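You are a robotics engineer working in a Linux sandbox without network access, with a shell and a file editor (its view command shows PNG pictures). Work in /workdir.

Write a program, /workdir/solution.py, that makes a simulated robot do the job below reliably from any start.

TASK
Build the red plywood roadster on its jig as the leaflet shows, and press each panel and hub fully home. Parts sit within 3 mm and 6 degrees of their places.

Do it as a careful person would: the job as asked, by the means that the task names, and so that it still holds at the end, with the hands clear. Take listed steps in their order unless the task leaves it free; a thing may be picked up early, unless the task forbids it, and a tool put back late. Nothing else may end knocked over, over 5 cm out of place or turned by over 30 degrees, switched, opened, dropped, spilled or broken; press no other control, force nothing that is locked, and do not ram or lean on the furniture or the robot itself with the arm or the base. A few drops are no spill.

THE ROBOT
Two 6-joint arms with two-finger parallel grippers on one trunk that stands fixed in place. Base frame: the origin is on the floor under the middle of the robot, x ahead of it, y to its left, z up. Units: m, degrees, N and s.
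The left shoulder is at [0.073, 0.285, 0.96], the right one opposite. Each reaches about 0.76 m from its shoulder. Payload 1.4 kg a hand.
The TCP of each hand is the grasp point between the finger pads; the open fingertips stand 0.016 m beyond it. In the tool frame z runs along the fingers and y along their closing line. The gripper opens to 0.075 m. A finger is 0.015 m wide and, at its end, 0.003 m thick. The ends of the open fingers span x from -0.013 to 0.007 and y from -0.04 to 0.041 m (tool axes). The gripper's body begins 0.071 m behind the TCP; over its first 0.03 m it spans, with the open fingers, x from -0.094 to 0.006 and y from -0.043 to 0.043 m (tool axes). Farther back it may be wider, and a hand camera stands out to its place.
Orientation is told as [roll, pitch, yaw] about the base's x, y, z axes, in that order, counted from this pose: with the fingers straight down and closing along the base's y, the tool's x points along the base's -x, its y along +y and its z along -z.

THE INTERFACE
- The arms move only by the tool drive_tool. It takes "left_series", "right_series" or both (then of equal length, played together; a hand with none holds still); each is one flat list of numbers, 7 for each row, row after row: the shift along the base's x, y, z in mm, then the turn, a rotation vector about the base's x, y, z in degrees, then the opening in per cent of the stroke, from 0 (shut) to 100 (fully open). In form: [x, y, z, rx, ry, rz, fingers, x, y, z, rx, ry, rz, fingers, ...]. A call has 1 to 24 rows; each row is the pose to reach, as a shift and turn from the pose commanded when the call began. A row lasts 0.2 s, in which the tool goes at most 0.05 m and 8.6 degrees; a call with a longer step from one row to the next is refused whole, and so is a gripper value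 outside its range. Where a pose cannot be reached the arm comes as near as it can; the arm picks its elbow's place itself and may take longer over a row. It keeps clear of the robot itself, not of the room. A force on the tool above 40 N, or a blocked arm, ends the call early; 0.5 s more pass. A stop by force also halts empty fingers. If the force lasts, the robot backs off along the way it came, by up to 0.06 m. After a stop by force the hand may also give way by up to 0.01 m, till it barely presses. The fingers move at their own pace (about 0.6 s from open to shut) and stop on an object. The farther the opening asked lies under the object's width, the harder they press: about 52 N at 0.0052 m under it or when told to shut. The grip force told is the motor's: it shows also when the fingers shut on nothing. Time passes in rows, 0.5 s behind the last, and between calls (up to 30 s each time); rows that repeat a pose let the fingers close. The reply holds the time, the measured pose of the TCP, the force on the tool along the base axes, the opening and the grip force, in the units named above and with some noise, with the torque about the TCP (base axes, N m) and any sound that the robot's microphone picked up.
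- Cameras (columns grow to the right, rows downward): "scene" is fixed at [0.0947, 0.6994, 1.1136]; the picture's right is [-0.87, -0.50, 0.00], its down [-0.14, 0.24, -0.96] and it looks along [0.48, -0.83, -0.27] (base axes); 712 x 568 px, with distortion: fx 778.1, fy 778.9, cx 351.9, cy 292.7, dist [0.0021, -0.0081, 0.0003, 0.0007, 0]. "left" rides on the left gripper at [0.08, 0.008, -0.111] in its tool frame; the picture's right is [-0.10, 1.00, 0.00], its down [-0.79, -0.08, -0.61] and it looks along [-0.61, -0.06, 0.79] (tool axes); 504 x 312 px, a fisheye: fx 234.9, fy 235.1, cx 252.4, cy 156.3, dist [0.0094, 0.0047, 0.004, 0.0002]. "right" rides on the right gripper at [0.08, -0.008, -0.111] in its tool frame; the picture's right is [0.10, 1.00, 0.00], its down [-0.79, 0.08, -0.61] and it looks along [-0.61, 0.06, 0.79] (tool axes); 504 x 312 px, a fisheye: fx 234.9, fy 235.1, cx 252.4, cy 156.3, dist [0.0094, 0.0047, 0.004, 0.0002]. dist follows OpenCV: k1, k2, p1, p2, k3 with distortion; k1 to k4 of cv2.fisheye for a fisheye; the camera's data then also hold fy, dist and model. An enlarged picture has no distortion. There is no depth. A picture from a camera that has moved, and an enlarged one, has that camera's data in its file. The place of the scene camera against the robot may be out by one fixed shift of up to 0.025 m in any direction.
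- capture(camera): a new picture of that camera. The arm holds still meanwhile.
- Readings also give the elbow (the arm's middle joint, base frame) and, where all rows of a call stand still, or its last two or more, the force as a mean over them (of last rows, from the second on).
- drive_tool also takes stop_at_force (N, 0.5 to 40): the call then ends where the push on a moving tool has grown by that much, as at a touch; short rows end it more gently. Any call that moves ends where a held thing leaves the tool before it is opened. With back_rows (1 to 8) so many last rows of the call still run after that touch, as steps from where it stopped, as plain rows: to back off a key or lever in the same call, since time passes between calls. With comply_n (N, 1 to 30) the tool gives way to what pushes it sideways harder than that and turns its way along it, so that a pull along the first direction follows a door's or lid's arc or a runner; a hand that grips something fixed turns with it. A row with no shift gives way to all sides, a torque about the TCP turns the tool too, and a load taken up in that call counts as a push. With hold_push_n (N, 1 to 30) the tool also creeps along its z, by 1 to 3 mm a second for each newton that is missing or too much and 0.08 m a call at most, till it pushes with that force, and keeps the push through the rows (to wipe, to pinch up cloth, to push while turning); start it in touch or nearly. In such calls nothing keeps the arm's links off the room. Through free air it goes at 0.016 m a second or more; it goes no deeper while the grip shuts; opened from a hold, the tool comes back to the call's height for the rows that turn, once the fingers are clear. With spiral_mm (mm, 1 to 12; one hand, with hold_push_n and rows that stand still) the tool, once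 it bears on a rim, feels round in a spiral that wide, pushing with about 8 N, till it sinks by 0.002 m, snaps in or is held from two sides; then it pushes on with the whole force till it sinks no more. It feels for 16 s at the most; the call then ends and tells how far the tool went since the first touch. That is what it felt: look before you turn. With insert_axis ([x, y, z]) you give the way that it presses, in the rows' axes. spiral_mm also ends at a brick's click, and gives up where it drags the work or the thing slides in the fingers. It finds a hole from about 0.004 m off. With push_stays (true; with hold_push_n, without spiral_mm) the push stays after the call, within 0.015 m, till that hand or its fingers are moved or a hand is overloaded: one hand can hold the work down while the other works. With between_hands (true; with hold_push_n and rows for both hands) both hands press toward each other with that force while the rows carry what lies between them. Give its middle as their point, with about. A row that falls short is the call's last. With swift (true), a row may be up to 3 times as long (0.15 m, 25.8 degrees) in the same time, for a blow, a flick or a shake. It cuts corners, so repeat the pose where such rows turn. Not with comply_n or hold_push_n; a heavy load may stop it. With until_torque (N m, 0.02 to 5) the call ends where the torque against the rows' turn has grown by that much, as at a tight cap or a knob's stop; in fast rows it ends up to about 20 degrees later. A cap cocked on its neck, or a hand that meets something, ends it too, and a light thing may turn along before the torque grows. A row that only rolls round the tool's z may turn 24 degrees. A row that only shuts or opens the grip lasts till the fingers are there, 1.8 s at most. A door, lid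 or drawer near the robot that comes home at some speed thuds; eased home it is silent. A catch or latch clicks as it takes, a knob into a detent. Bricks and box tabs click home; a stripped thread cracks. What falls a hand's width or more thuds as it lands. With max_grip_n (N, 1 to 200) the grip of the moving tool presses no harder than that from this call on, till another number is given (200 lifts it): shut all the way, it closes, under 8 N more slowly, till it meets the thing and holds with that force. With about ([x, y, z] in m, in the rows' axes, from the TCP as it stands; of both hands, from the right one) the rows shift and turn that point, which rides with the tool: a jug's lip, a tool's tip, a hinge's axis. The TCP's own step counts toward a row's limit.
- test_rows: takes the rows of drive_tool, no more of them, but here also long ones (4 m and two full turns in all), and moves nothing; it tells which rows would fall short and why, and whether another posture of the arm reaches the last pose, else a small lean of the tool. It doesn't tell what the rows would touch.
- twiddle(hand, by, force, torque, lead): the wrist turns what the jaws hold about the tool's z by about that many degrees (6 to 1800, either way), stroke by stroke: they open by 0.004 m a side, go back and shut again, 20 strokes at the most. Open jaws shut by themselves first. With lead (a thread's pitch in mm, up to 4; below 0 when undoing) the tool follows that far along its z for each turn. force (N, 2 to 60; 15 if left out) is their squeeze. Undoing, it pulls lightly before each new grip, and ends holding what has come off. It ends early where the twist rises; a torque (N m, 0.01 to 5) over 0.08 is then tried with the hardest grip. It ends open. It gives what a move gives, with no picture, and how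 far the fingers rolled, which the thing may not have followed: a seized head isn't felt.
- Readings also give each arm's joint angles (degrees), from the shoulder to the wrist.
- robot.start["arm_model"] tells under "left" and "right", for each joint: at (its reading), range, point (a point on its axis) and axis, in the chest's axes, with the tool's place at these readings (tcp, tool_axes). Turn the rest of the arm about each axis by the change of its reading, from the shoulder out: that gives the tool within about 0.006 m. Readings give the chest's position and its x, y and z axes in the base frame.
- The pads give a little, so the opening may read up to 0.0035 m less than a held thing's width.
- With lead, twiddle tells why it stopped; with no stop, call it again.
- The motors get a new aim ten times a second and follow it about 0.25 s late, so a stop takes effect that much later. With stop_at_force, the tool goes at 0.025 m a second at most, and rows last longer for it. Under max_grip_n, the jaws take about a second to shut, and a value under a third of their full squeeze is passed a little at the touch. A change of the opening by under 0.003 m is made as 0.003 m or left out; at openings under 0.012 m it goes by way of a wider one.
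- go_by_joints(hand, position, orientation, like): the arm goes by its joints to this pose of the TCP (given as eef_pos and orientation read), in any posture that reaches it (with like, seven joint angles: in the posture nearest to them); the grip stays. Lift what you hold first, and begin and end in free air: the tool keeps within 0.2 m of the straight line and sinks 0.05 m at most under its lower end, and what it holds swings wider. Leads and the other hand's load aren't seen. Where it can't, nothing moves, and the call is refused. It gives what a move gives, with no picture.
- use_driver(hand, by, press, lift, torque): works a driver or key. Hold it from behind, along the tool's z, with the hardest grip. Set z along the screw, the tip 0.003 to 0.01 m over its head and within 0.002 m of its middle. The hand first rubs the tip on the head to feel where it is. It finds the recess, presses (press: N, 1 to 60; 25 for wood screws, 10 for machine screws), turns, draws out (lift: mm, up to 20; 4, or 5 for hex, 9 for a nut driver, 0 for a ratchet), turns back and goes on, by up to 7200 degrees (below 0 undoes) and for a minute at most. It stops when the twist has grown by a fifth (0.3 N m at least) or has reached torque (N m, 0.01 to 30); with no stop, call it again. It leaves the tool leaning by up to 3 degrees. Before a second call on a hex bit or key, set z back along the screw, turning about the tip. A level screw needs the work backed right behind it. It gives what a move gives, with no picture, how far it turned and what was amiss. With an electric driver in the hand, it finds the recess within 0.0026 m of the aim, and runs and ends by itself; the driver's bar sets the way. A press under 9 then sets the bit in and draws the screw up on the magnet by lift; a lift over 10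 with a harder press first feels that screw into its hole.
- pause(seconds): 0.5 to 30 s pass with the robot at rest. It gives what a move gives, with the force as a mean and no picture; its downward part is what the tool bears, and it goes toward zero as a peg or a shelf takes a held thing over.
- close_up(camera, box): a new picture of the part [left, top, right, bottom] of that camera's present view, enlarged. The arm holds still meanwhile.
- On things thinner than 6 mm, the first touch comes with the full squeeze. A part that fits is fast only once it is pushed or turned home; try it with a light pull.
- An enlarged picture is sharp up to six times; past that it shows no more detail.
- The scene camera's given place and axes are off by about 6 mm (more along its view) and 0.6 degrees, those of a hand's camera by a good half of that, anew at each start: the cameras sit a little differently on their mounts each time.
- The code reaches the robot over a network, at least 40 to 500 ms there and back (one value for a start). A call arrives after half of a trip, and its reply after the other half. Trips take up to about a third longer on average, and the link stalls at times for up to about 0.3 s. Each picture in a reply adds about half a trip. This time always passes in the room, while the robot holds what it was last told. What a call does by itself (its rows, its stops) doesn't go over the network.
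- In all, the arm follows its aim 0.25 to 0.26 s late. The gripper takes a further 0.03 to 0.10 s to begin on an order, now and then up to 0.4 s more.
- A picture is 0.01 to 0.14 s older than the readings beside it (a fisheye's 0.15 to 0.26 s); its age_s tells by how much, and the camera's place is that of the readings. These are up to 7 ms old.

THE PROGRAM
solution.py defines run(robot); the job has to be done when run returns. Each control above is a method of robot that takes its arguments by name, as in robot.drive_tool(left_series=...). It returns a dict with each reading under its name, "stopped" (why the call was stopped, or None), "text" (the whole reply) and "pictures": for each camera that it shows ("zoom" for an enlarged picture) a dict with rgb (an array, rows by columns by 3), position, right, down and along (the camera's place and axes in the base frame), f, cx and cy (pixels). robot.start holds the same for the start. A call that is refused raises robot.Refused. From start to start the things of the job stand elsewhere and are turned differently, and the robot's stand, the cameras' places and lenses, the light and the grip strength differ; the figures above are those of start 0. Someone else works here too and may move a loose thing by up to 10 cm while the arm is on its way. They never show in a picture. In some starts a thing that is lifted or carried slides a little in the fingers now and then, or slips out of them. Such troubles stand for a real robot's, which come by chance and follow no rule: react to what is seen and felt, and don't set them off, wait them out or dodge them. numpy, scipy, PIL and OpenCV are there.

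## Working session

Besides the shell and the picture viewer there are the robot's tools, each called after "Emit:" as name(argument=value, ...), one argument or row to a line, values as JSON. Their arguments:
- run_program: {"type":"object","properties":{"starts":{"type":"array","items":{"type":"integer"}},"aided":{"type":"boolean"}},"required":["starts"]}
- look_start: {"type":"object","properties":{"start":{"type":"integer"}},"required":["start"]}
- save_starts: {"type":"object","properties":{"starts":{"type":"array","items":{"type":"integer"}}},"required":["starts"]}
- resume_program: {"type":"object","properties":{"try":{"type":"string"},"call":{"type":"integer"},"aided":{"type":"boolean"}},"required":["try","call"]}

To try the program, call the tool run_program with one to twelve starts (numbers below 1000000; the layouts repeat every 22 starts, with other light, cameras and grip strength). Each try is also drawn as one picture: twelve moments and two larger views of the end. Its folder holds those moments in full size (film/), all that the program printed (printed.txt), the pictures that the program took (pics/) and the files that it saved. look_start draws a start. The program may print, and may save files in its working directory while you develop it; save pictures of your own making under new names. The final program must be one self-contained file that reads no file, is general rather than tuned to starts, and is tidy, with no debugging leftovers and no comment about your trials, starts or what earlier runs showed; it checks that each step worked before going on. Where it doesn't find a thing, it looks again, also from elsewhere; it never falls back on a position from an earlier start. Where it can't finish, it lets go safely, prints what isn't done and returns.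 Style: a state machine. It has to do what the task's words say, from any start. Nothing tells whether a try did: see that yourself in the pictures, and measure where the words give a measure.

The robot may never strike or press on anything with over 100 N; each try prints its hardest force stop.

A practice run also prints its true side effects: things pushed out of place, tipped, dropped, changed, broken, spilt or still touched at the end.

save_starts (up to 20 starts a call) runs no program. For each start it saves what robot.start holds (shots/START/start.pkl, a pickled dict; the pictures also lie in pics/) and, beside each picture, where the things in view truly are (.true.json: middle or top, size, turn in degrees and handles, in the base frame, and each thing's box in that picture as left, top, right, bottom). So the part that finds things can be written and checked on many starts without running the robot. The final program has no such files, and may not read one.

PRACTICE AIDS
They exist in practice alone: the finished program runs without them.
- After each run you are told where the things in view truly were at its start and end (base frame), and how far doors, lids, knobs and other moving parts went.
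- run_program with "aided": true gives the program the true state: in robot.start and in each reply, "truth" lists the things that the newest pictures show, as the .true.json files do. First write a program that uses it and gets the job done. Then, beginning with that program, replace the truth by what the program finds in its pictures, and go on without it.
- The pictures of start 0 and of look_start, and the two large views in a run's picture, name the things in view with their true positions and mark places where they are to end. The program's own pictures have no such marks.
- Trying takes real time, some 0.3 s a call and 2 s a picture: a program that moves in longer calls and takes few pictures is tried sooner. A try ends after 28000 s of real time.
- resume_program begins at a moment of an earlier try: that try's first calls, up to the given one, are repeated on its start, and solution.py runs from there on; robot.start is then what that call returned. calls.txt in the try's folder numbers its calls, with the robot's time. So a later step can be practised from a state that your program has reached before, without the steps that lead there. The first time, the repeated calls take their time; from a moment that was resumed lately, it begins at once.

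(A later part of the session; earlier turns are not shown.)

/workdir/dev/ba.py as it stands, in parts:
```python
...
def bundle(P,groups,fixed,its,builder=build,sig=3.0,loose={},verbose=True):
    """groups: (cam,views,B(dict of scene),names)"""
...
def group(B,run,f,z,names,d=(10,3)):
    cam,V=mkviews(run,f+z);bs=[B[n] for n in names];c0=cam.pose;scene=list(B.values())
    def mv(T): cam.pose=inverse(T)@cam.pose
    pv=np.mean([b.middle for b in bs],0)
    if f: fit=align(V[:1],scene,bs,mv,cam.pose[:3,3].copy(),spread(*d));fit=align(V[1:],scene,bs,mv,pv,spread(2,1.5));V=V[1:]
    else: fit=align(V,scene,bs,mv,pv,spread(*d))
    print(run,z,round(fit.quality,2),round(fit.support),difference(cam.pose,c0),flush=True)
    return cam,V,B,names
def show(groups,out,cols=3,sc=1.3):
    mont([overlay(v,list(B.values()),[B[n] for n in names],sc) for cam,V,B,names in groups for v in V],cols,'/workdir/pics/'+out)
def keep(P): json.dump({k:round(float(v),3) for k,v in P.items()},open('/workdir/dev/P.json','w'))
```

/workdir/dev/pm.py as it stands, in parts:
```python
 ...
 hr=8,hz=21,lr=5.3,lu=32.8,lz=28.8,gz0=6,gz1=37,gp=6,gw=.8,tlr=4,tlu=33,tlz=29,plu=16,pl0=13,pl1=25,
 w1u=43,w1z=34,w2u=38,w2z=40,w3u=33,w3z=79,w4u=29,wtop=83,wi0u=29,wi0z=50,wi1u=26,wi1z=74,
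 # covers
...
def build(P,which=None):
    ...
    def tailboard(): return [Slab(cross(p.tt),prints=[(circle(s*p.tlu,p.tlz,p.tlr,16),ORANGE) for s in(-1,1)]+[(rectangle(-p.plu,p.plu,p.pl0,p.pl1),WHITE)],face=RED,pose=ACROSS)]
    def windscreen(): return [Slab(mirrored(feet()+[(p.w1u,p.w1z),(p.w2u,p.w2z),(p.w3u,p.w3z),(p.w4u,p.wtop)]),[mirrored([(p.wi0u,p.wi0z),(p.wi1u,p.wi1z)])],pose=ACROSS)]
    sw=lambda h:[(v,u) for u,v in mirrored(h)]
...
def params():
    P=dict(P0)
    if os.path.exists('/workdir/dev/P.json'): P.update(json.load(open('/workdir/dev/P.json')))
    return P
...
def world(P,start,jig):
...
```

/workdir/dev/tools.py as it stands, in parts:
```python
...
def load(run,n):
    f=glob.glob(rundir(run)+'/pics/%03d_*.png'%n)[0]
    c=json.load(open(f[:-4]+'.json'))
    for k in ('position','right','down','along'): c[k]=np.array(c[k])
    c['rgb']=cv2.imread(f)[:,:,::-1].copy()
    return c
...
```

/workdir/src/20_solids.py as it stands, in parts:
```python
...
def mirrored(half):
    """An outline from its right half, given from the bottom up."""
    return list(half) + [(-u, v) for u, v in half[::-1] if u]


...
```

View /workdir/pics/a.png

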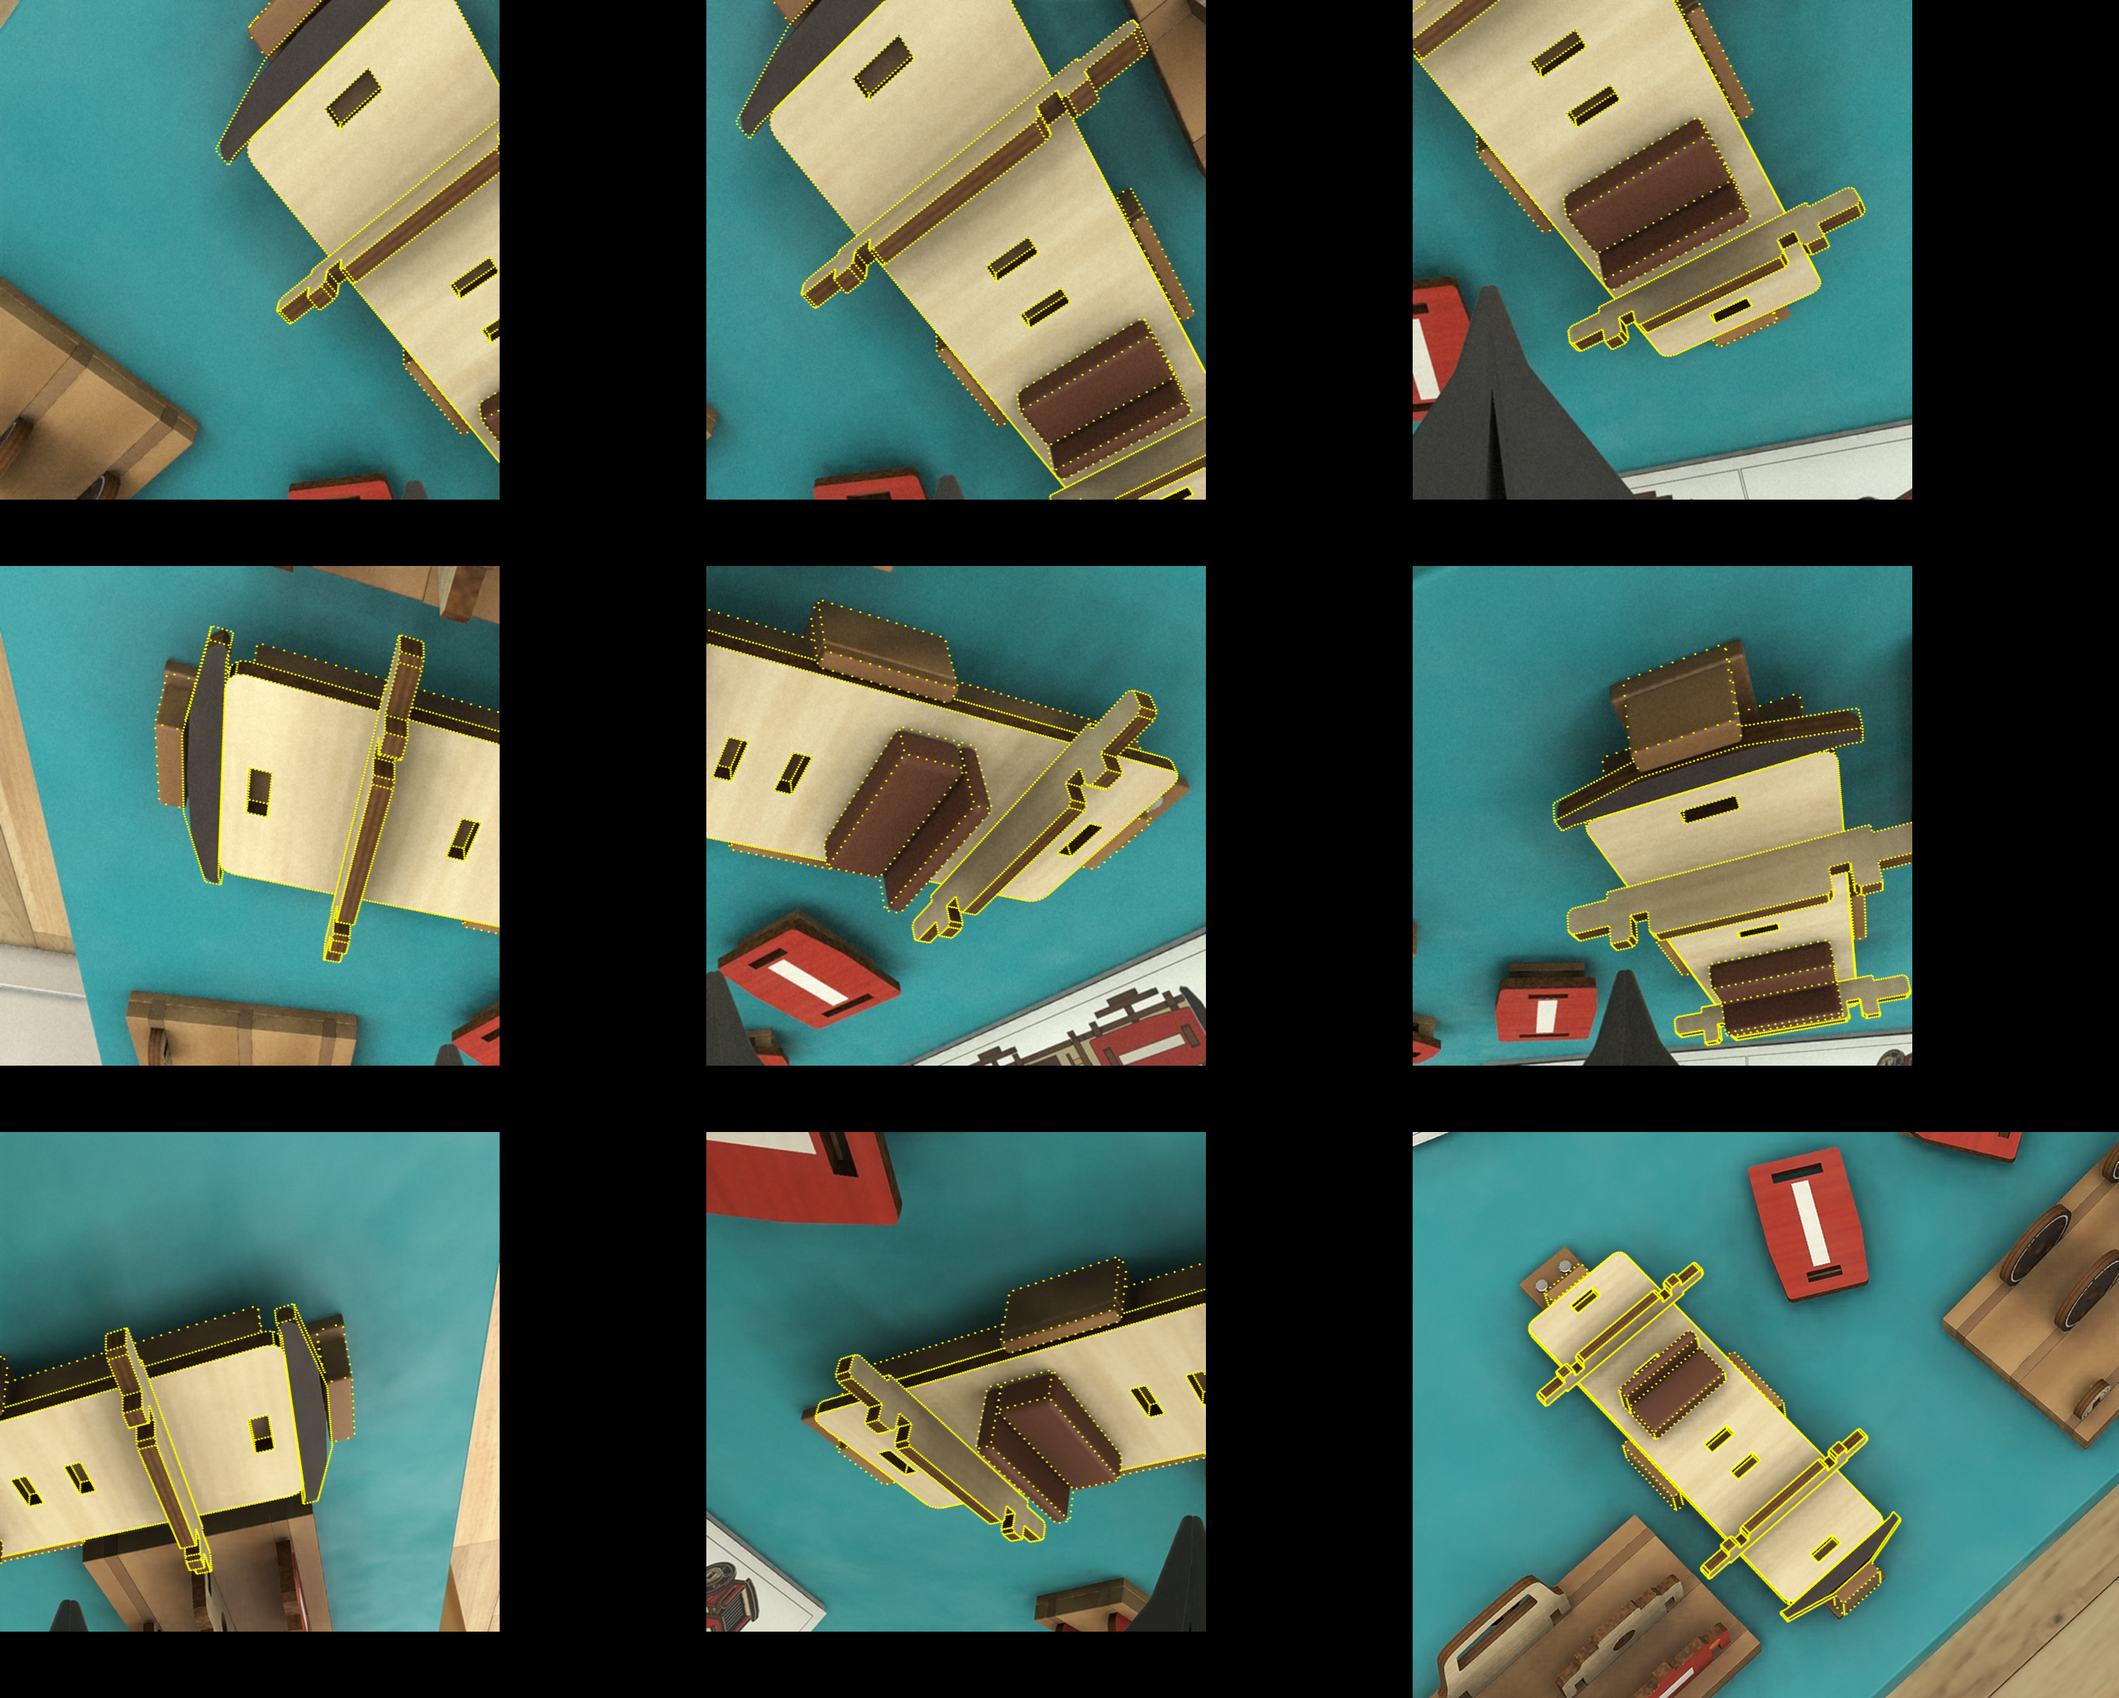

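```bash
cd /workdir/dev; cat > f3.py <<'EOF'
from ba import *
P=params();P.update(fx0=-114,fx1=114,fy=36,fr=5,s1=-103,s2=-36,s3=-14,s4=46,s5=103,an=33,pn=33,jz=-26,sw=3.2,sc=1.6,pnc=1.6,cs1x=-103)
keep(P)
B=world(P,15,(519,100,0));B0=world(P,0,(490,-65,0))
s=['rs','side0','side1']
G=[group(B,9,[32],[33,34,35],s),group(B,9,[],[7],s,(12,1)),group(B0,7,[24],[25,26],s)]
bundle(P,G,['ax0','ax1','s1','s5','rso'],[(9,5),(6,3),(4,2),(3,1.2)]);keep(P);show(G,'a.png',3,1.3)
EOF
time python3 f3.py
```

```text
9 [33, 34, 35] 0.75 1599 [-9.57 -0.48  1.07 -0.65  0.01  0.15]
9 [7] 0.76 643 [-10.09  12.73   1.81  -0.34  -0.2   -1.22]
7 [25, 26] 0.59 1164 [ 6.6   4.58 -0.46 -0.85  3.55  0.73]
q 0.868 4935
q 0.892 4822
q 0.89 4835
q 0.891 4823
s2=-35.99(0.06)  s3=-14.05(0.06)  s4=45.97(0.06)  x0=-112.93(0.06)  x1=126.62(0.13)  top=35.36(0.42)  top2=39.40(0.42)  sz=21.53(0.42)  sw=3.21(0.01)  sc=1.74(0.04)  d0=-2.02(0.07)  d1=32.40(0.08)  dz=27.09(0.42)  cir=7.53(0.03)  cirx=13.95(0.06)  cirz=16.50(0.42)  h0=-21.60(0.08)  h1=-4.05(0.10)  bsz=10.13(0.42)  e1x=125.54(0.40)  e2x=123.44(0.23)  e2z=27.86(0.50)  e3x=119.78(0.73)  e3z=31.65(0.62)  e4x=112.23(0.32)  rsx=129.90(0.08)  rsy=34.83(0.06)  rh=10.57(0.48)  rb=-6.91(0.48)
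side0 [ 0.24 -0.18  0.09 -0.11  1.    0.01]
side1 [ 0.21 -0.22 -0.13 -0.14  1.32  0.03]
side0 [ 0.32  0.23  0.02 -0.53  0.62 -0.43]
side1 [ 0.52  0.01  0.02 -0.54  0.96 -0.29]
real	0m5.561s
user	0m5.158s
sys	0m0.215s
```

View /workdir/pics/a.png

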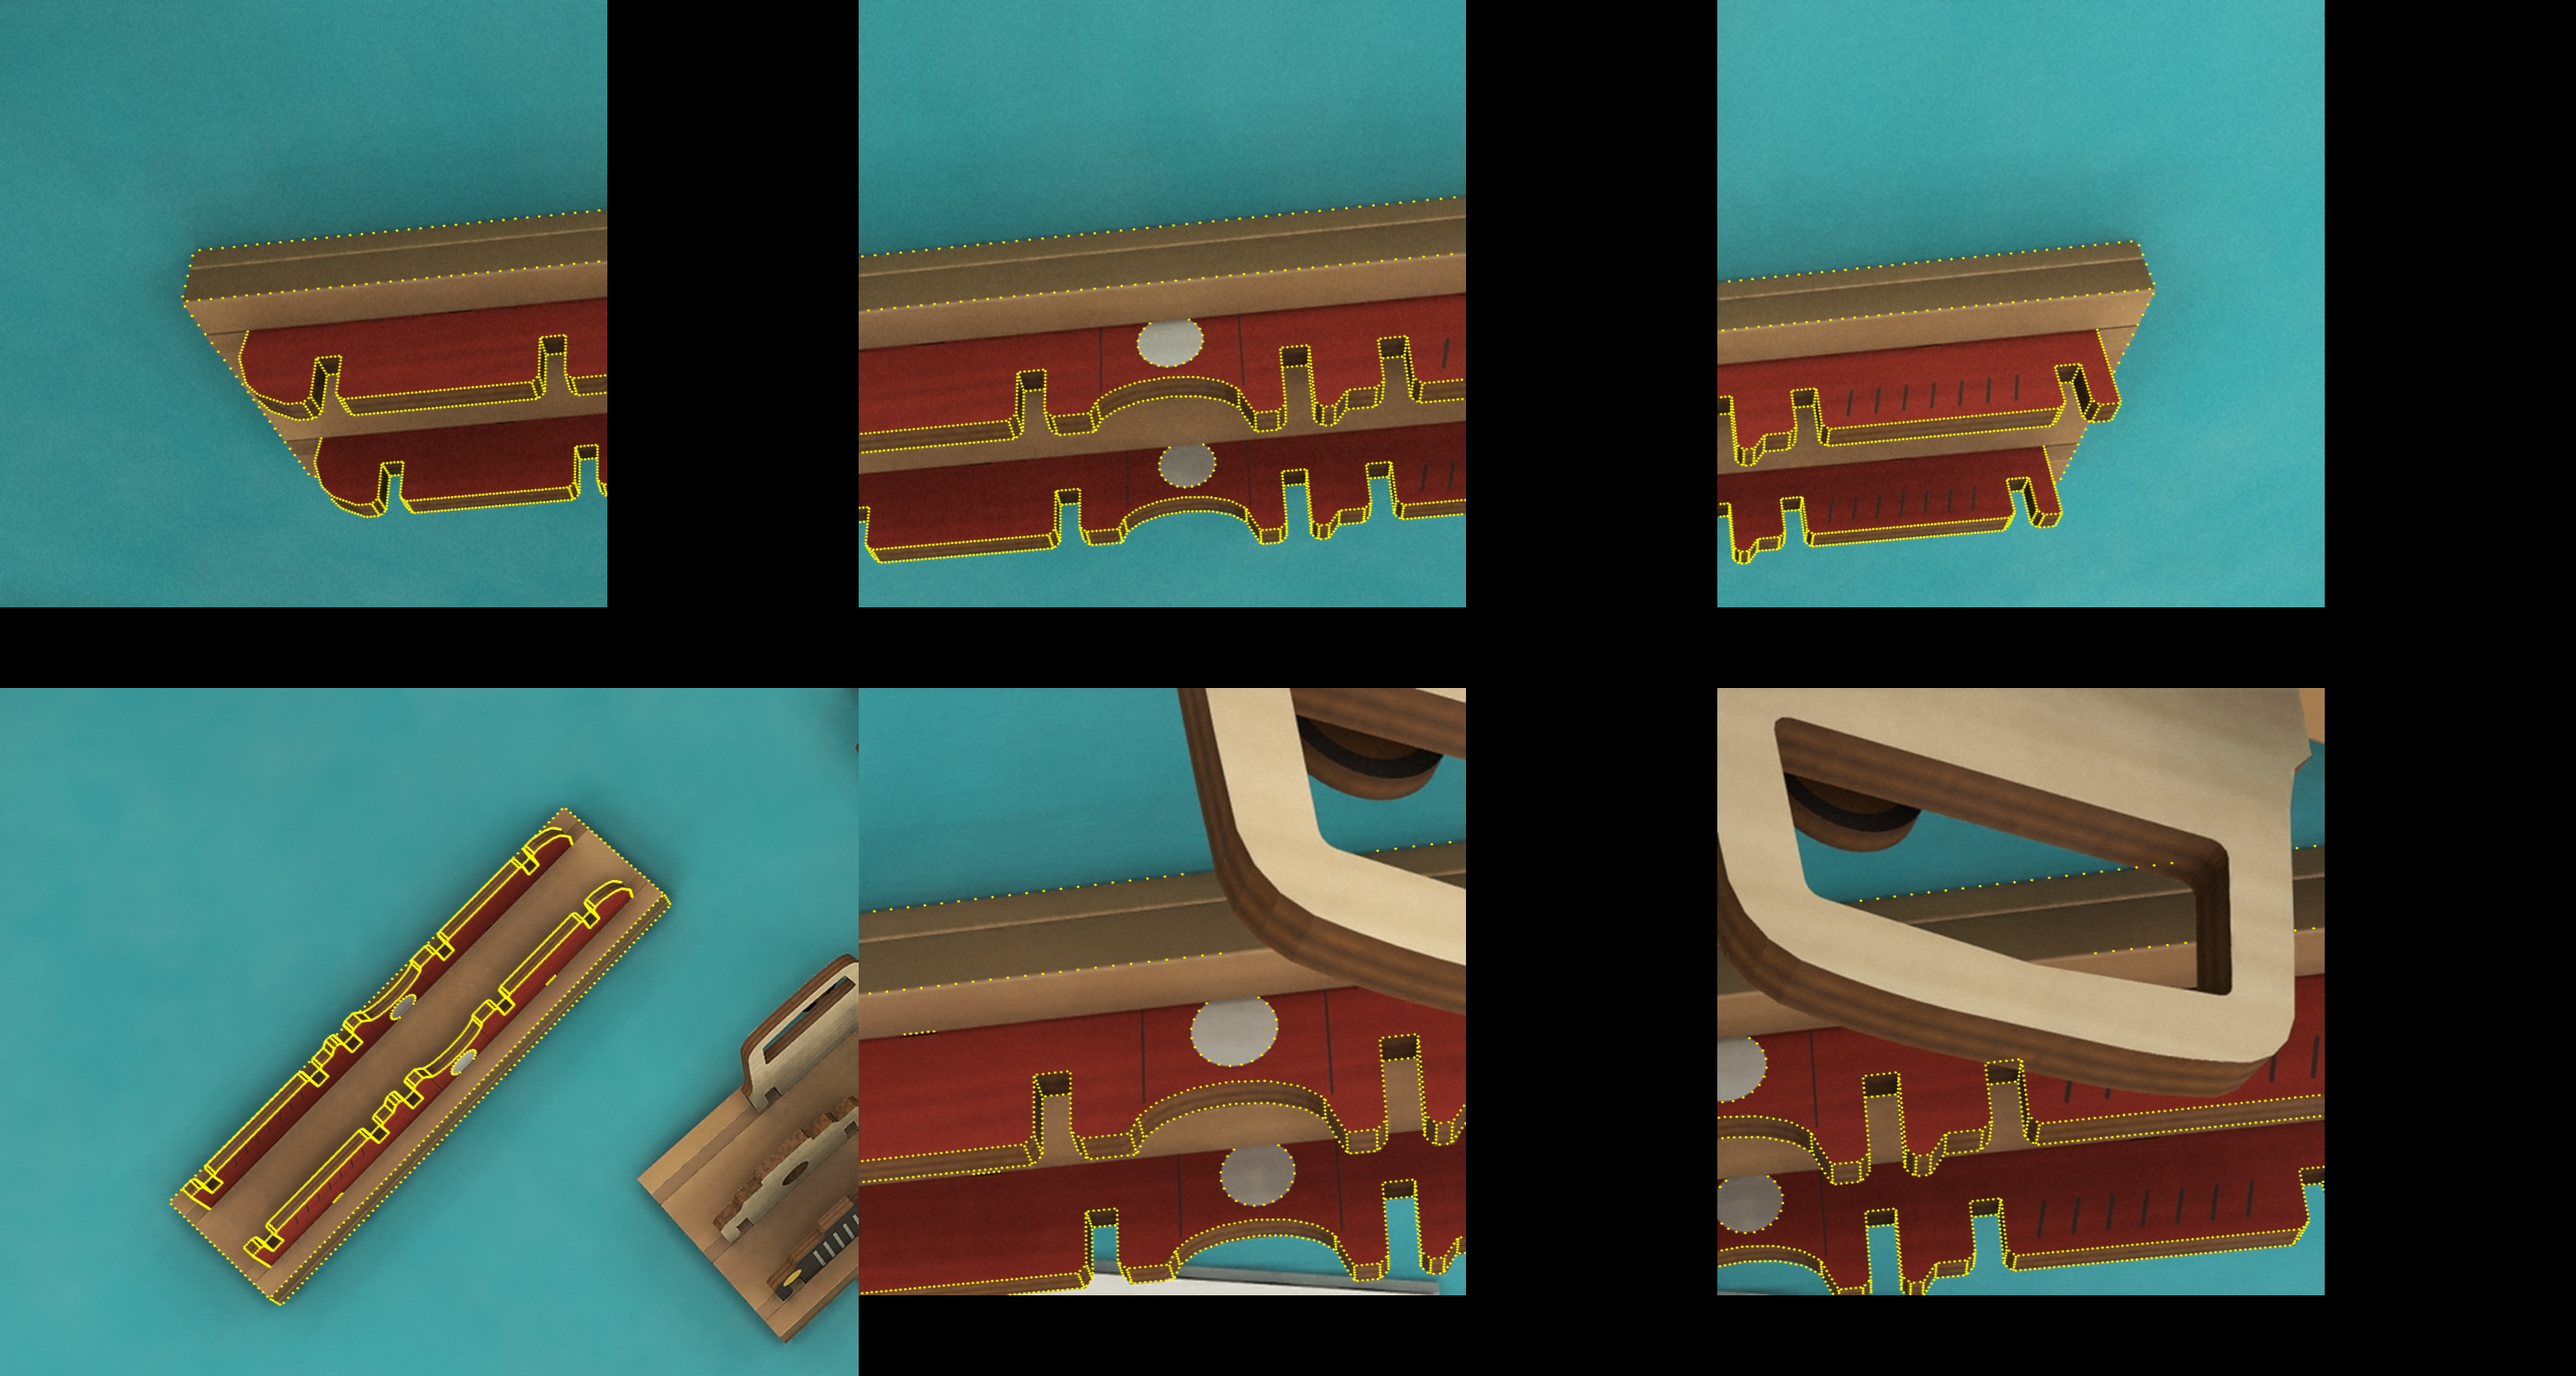

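```bash
cd /workdir/dev; python3 - <<'EOF'
s=open('pm.py').read()
s=s.replace("""[(p.w1u,p.w1z),(p.w2u,p.w2z),(p.w3u,p.w3z),(p.w4u,p.wtop)]),[mirrored([(p.wi0u,p.wi0z),(p.wi1u,p.wi1z)])]""","""[(p.w1u,p.w1z),(p.w2u,p.w2z),(p.w3u,p.w3z),(p.w5u,p.w5z),(p.w4u,p.w4z),(0,p.wtop)]),[mirrored([(p.wi0u,p.wi0z),(p.wi1u,p.wi1z),(0,p.wi2z)])]""")
s=s.replace("w1u=43,w1z=34,w2u=38,w2z=40,w3u=33,w3z=79,w4u=29,wtop=83,wi0u=29,wi0z=50,wi1u=26,wi1z=74,","w1u=43,w1z=40,w2u=38,w2z=45,w3u=34,w3z=74,w4u=25,wtop=83,wi0u=29,wi0z=50,wi1u=26,wi1z=73,w5u=31,w5z=79,w4z=81,wi2z=75,")
open('pm.py','w').write(s)
import json
P=json.load(open('P.json'))
for k in list(P):
    if k[0]=='w' and k[1] in '1234ti': del P[k]
P.update(s2=-36,s3=-14,s4=46,top=36,top2=40,sz=22,dz=27.7,cirz=17,cirx=14,bsz=11,e2z=28.4,e3z=32.2,rh=11,rb=-7,rsx=130,rsy=35,x0=-113)
json.dump(P,open('P.json','w'))
EOF
cat > f4.py <<'EOF'
from ba import *
P=params()
B=world(P,15,(519,100,0));B0=world(P,0,(490,-65,0))
s=['rc','radiator','tailboard','wall0','wall1','windscreen']
G=[group(B,9,[38],[39,40],s),group(B,9,[],[8],s,(12,1)),group(B0,7,[19],[20,21],s)]
bundle(P,G,['pw','ptop','rb'],[(12,7),(9,5),(6,3),(4,2),(3,1.2)]);keep(P);show(G,'a.png',3,1)
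EOF
time python3 f4.py
```

```text
9 [39, 40] 0.81 1469 [-9.43 -2.11  1.41 -0.47  0.09  0.18]
9 [8] 0.63 816 [-12.49  -0.32  -0.53   0.03  -0.34  -0.78]
7 [20, 21] 0.6 1371 [ 4.3  -0.88 -1.19 -0.86  3.62  1.23]
q 0.818 6005
q 0.843 5830
q 0.846 5832
q 0.848 5821
q 0.849 5844
psh=43.05(0.04)  pshw=27.03(0.05)  p1u=29.99(0.06)  p1z=37.11(0.06)  p2u=40.12(0.09)  p2z=36.06(0.06)  p3z=33.05(0.09)  pleg=7.19(0.12)  pn=33.01(0.02)  pnw=3.17(0.02)  pnz=21.24(0.08)  pnc=1.91(0.12)  ptc=1.58(0.07)  tr=9.98(0.06)  tt=6.01(0.04)  tw=14.99(0.03)  hr=7.97(0.03)  hz=21.03(0.08)  lr=5.33(0.05)  lu=32.99(0.06)  lz=29.13(0.09)  gz0=6.93(0.99)  gz1=37.19(0.16)  gp=6.00(0.01)  gw=0.85(0.01)  tlr=4.07(0.04)  tlu=33.01(0.05)  tlz=29.08(0.08)  plu=16.05(0.04)  pl0=13.06(0.11)  pl1=25.21(0.08)  w1u=43.05(0.07)  w1z=32.70(0.23)  w2u=38.97(0.09)  w2z=38.06(0.27)  w3u=33.26(0.13)  w3z=73.47(0.57)  w4u=26.70(0.31)  wtop=82.75(0.25)  wi0u=27.88(0.07)  wi0z=51.07(0.15)  wi1u=25.03(0.08)  wi1z=72.84(0.24)  w5u=31.00(0.16)  w5z=77.94(0.32)  w4z=81.05(0.25)  wi2z=74.77(0.39)  rcx=51.83(0.06)  rcy=104.97(0.07)  rh=10.60(0.08)
radiator [ 0.02  0.   -0.04 -0.05  0.3  -0.05]
tailboard [ 0.03  0.04 -0.04  0.    0.37  0.02]
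wall0 [ 0.02 -0.   -0.04 -0.08  0.35 -0.02]
wall1 [ 0.04  0.04 -0.1  -0.01  0.34  0.01]
windscreen [ 1.26  0.04 -0.18 -0.07  1.91  0.03]
radiator [-0.22  0.05  0.09  0.17  0.86 -0.42]
tailboard [ 0.02 -0.04 -0.03  0.1   0.23  0.08]
wall0 [-0.24 -0.03  0.09  0.16  0.39 -0.13]
wall1 [-0.05 -0.02 -0.14  0.12  0.32  0.19]
windscreen [ 0.97 -0.23 -0.11  0.38  1.73 -0.09]
real	0m5.976s
user	0m6.932s
sys	0m0.145s
```

View /workdir/pics/a.png

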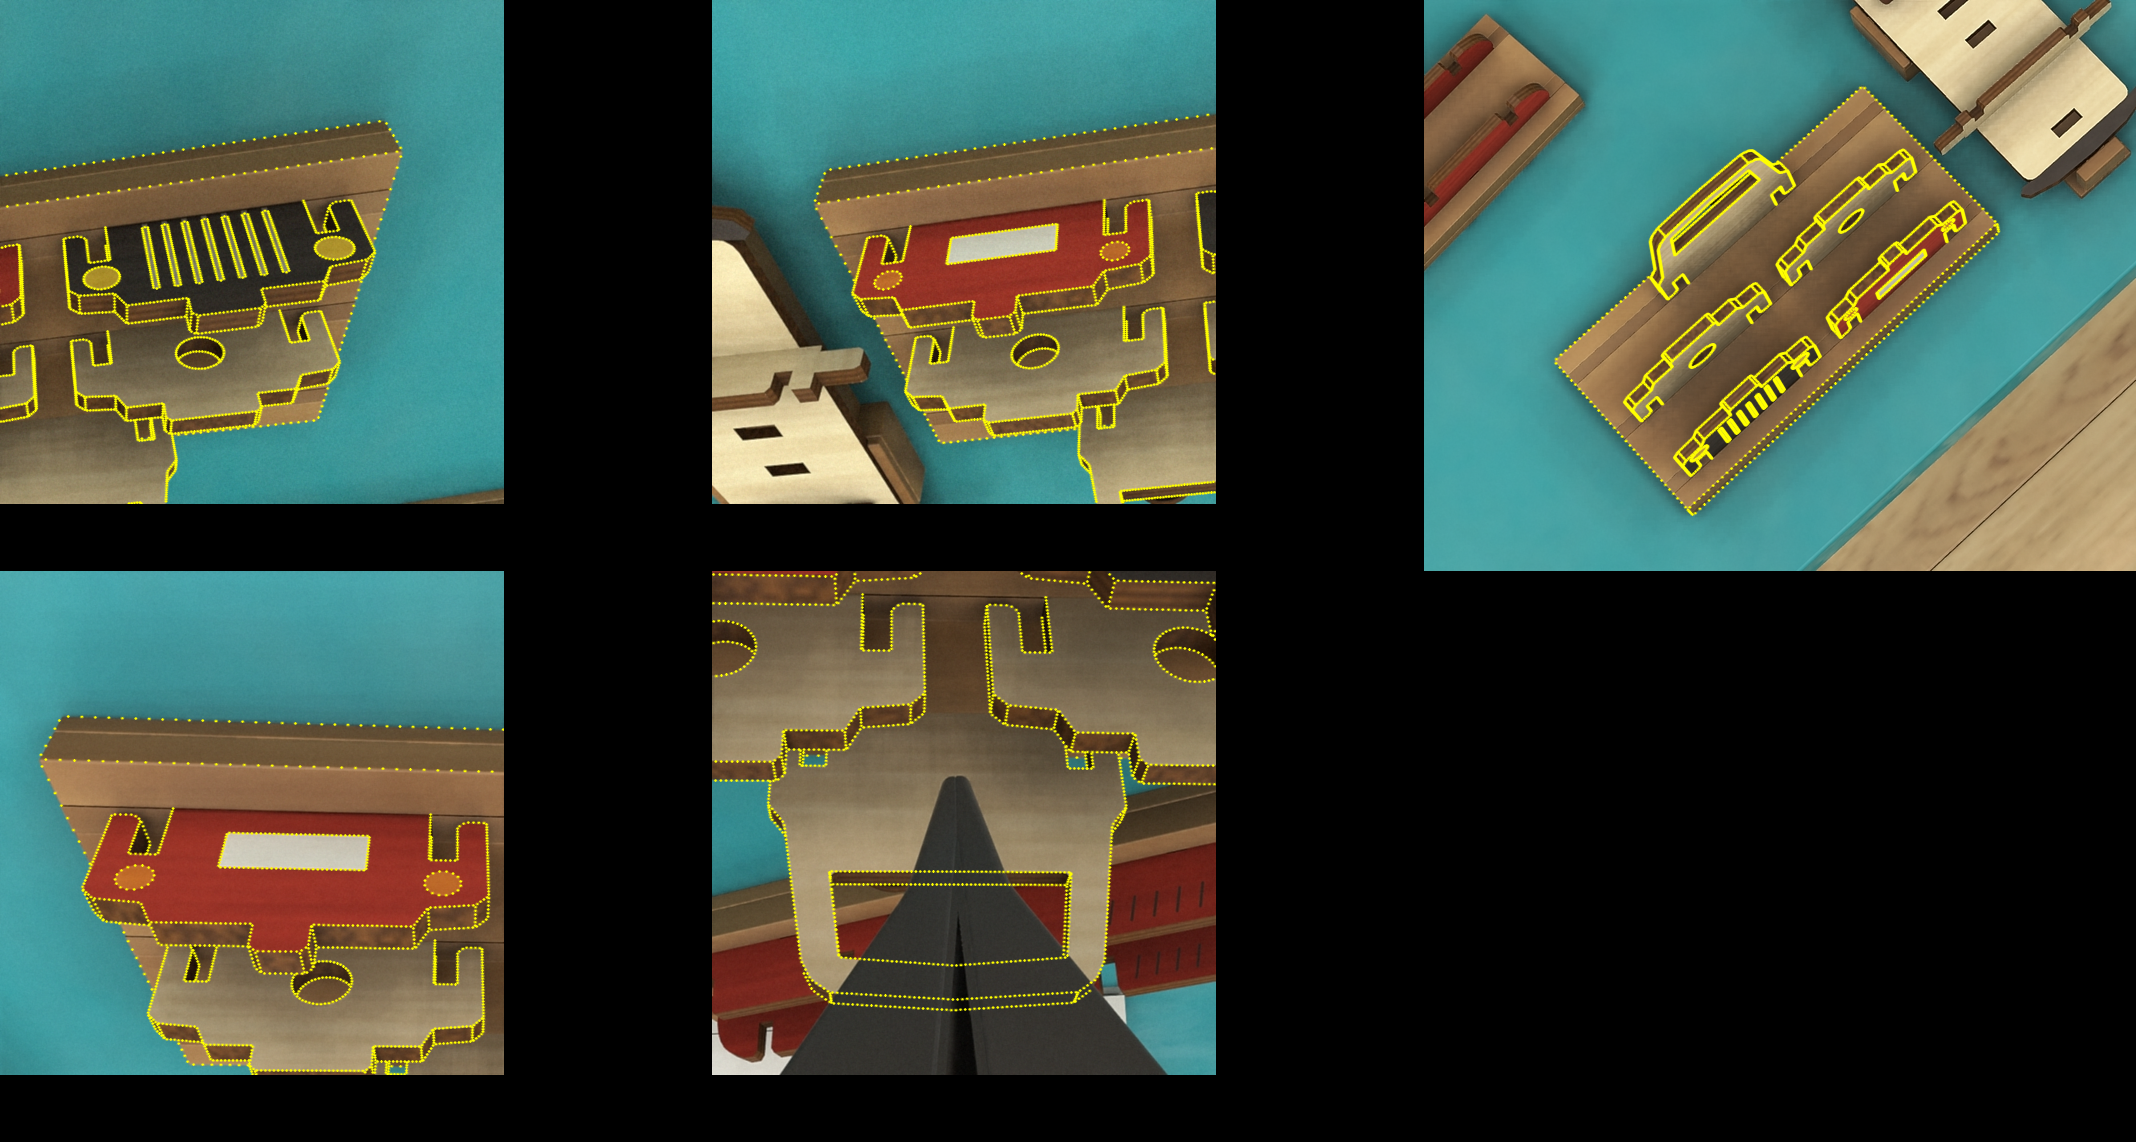

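```bash
cd /workdir/dev; cat > f5.py <<'EOF'
from ba import *
P=params()
B=world(P,15,(519,100,0));B0=world(P,0,(490,-65,0))
s=['rw']+['wheel%d'%i for i in range(4)]+['hub%d'%i for i in range(4)]
G=[group(B,9,[48],[49,50],s),group(B,9,[],[9],s,(12,1)),group(B0,7,[32],[33,34],s)]
bundle(P,G,['wr','ur','rb'],[(9,5),(6,3),(4,2),(3,1.2)]);keep(P)
G2=[group(B,9,[54],[55],['deck']),group(B,9,[58],[59],['cover']),group(B,9,[],[10],['cover'],(12,1)),group(B,9,[],[10],['deck'],(12,1))]
bundle(P,G2,['cs1x','cs2x','ks1x','ks2x'],[(9,5),(6,3),(4,2),(3,1.2)]);keep(P)
show([G[0],G[2]]+G2[:2],'a.png',3,1)
EOF
time python3 f5.py
```

```text
9 [49, 50] 0.77 1521 [ 0.34  1.94 -0.96  0.65  0.48 -0.52]
9 [9] 0.67 440 [-11.81   6.39  -2.21  -0.2   -0.38  -0.98]
7 [33, 34] 0.63 417 [-4.67 -4.77  3.46  1.44 -0.65  1.3 ]
q 0.869 3919
q 0.889 4197
q 0.892 4153
q 0.891 4155
wh=6.20(0.03)  w6=3.81(0.02)  w6r=18.20(0.03)  wr0=23.52(0.02)  wr1=24.65(0.02)  uw=3.21(0.03)  uh=5.13(0.08)  rwx=55.91(0.07)  rwy=109.98(0.08)  rh=8.62(0.07)
wheel0 [-0.05  0.47 -0.04 -1.03  0.07 -0.02]
wheel1 [-0.08  0.51 -0.03 -0.94  0.11 -0.05]
wheel2 [-0.    0.46 -0.2  -1.1   0.16 -0.1 ]
wheel3 [ 0.01  0.47 -0.2  -0.99  0.12 -0.09]
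hub0 [ 0.02  0.34 -0.01 -0.66 -0.04  0.04]
hub1 [-0.    0.35 -0.   -0.72 -0.08 -0.02]
hub2 [-0.06  0.39  0.05 -0.55  0.04 -0.01]
hub3 [-0.05  0.35 -0.03 -0.47  0.16 -0.12]
wheel0 [ 0.02  0.31 -0.05 -1.07  0.15 -0.03]
wheel1 [-0.23  0.48 -0.06 -0.92  0.2   0.15]
wheel2 [0. 0. 0. 0. 0. 0.]
wheel3 [0. 0. 0. 0. 0. 0.]
hub0 [ 0.05  0.11  0.   -0.   -0.01  0.01]
hub1 [-0.01  0.15  0.06 -0.91  0.15  0.06]
hub2 [0. 0. 0. 0. 0. 0.]
hub3 [-0.11  0.31  0.   -0.88  0.33 -0.01]
9 [55] 0.86 629 [ 0.05  0.25 -1.87  0.58  0.39 -0.23]
9 [59] 0.88 646 [-0.08  0.69 -2.69  0.2   0.53 -0.01]
9 [10] 0.91 346 [-18.17  -7.03  -0.49   0.12  -0.44  -0.31]
9 [10] 0.91 304 [-11.     1.6    2.45  -0.13  -0.16  -0.58]
q 0.903 2187
q 0.903 2184
q 0.903 2180
q 0.902 2184
c0=-114.00(0.04)  c1=-24.99(0.05)  cw=28.04(0.05)  cn=24.27(0.07)  cx2=-80.26(0.47)  cs1=10.26(0.07)  cs2=15.25(0.08)  csw=3.26(0.02)  st0=-97.02(0.08)  st1=-41.94(0.09)  stw=5.05(0.03)  k0=35.97(0.03)  k1=116.12(0.11)  k2=92.08(0.17)  k3=113.91(0.12)  k3w=18.02(0.10)  ks1=15.26(0.06)  ks2=6.25(0.07)  rx=74.01(0.04)  r0=9.07(0.03)  r1=17.00(0.03)
real	0m5.629s
user	0m6.873s
sys	0m0.176s
```

View /workdir/pics/a.png

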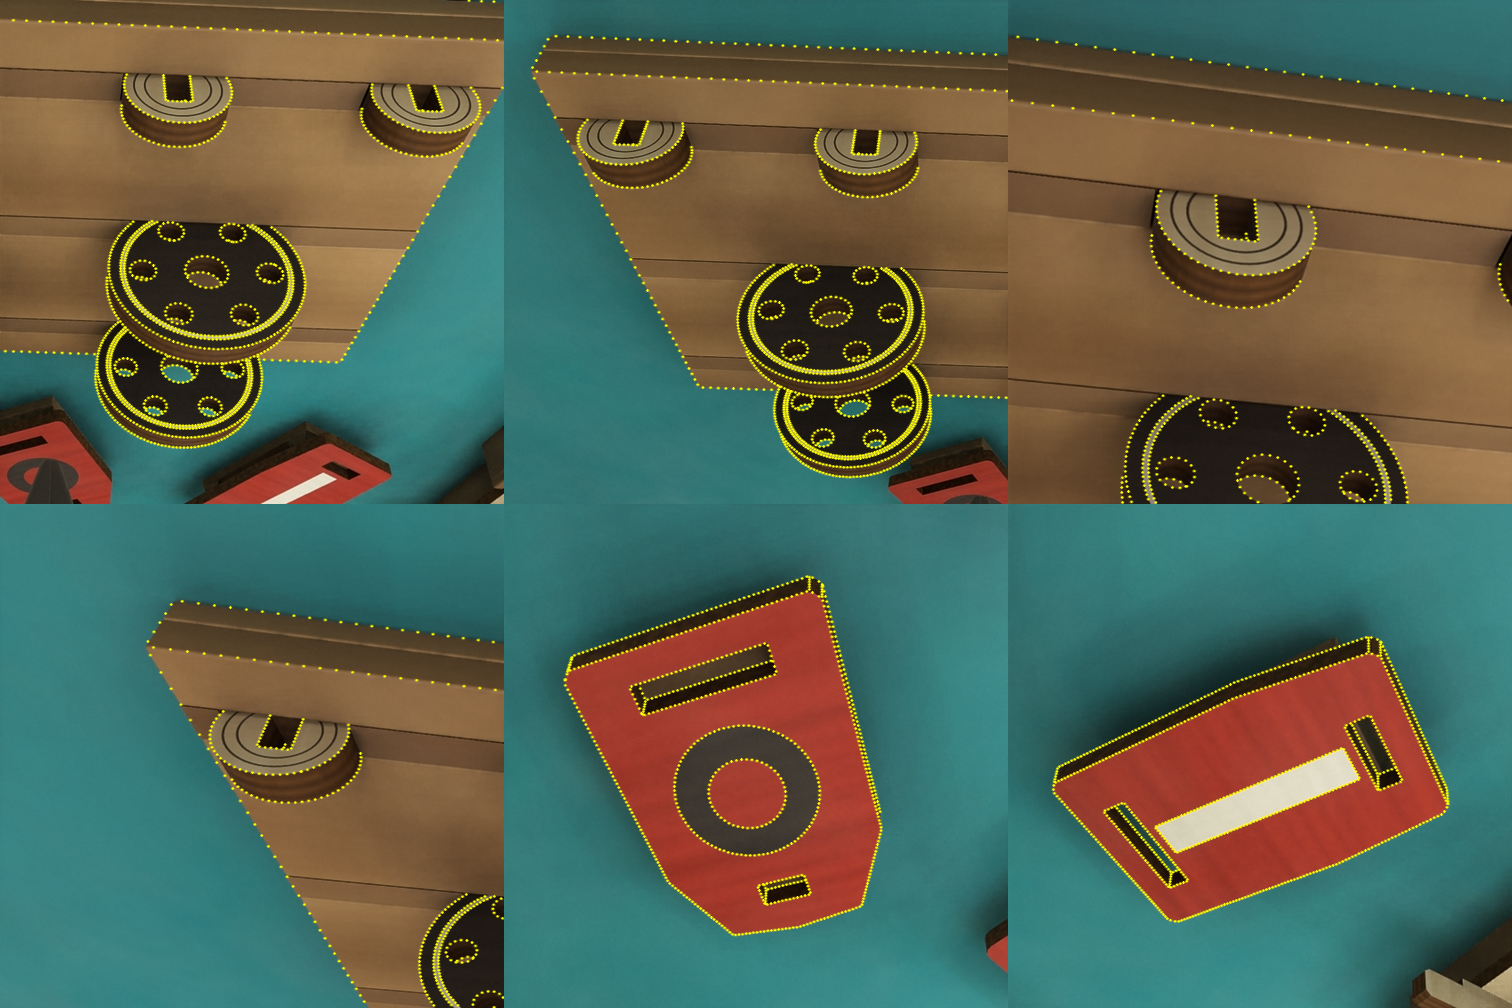

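```bash
cd /workdir/dev
cat e3.py; cat a3.py; sed -n 1,12p ../runs/006_start0/printed.txt; python3 - <<'EOF'
import pickle
L=pickle.load(open('/workdir/runs/006_start0/log.pkl','rb'))
print(len(L));print(L[5]['r']['text']);print(L[5]['args']);print({k:v for k,v in L[5]['r'].items() if k!='text'})
EOF
```

```text
def run(robot):
    b=B(robot)
    h='left'
    p,R=np.array([470,80,870.]),rpy(0,-25,0)
    q=ik(h,p,R);print(q)
    r=robot.go_by_joints(hand=h,position=list(p/1000),orientation=[0,-25,0]);b.rec('go',r)
    out=[]
    def seq(qs,tag):
        nonlocal p,R
        rows=[]
        for q1 in qs:
            p1,R1=fk(h,q1)
            rows.append(list(p1-p)+list(Rot.from_matrix(R1@R.T).as_rotvec(degrees=True))+[100])
        r=b.rows(h,rows,swift=True)
        p,R=p1,R1
        out.append(dict(tag=tag,qs=np.array(qs),pose=b.pose(h),qj=np.delete(r[h+'_joint angles'],2),t=r['time'],F=r[h+'_force'],T=r[h+'_torque'],stop=r['stopped'],short='short' in r['text']))
    d=np.array([.4,1.5,-1.1,1.5,1,1])
    rng=np.random.default_rng(0)
    for i in range(8): seq([q],'rest')
    for i in range(10):
        q1=q+rng.uniform(-1,1,6)
        seq([q1+d*m*(-1)**k for k,m in enumerate(np.linspace(2.2,0.5,23))]+[q1],'A1')
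    for i in range(10):
        q1=q+rng.uniform(-1,1,6)
        seq([q1+d*m*(-1)**k for k,m in enumerate(np.linspace(1.5,0.7,11)) for _ in (0,1)]+[q1],'A2')
    for i in range(10):
        q1=q+rng.uniform(-1,1,6)
        seq([q1+d*m*(-1)**k for k,m in enumerate(np.linspace(1.6,0.9,23))]+[q1],'A3')
    qc=q1.copy()
    for j in range(6):
        for n in (1,2):
          for m in (0.8,1.0,1.2,1.4,1.6,2.0):
            for sg in (1,-1):
                qm=ik(h,*b.pose(h)); e=np.zeros(6);e[j]=abs(d[j])*m*sg
                seq([qm+e]*n+[qm],('P',j,n,m*sg))
    pickle.dump(out,open('out.pkl','wb'))
from kin import *
import pickle,glob
np.set_printoptions(precision=2,suppress=True,linewidth=170)
out=pickle.load(open(sorted(glob.glob('../runs/*/out.pkl'))[-1],'rb'))
h='left';prev=None
tab={}
for o in out:
    qm=ik(h,*o['pose'])
    if o['tag']=='rest': print(o['pose'][0],qm,o['qj'],o['t'])
    elif o['tag'][0]=='A': print(o['tag'],qm-o['qs'][-1],o['pose'][0]-fk(h,o['qs'][-1])[0],o['t'],o['stop'],o['short'])
    else:
        _,j,n,m=o['tag'];J=fk(h,qm,True)[2]
        tab.setdefault((j,n),[]).append('%.1f:%.2f'%(m,(qm-prev)[j]))
    prev=qm
for k,v in tab.items(): print(k,' '.join(v))
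[ 30.09500875  34.29867549  85.61033614  38.11951903 102.2346434
  27.71127415]Traceback (most recent call last):
  File "<stdin>", line 2, in <module>
FileNotFoundError: [Errno 2] No such file or directory: '/workdir/runs/006_start0/log.pkl'
```

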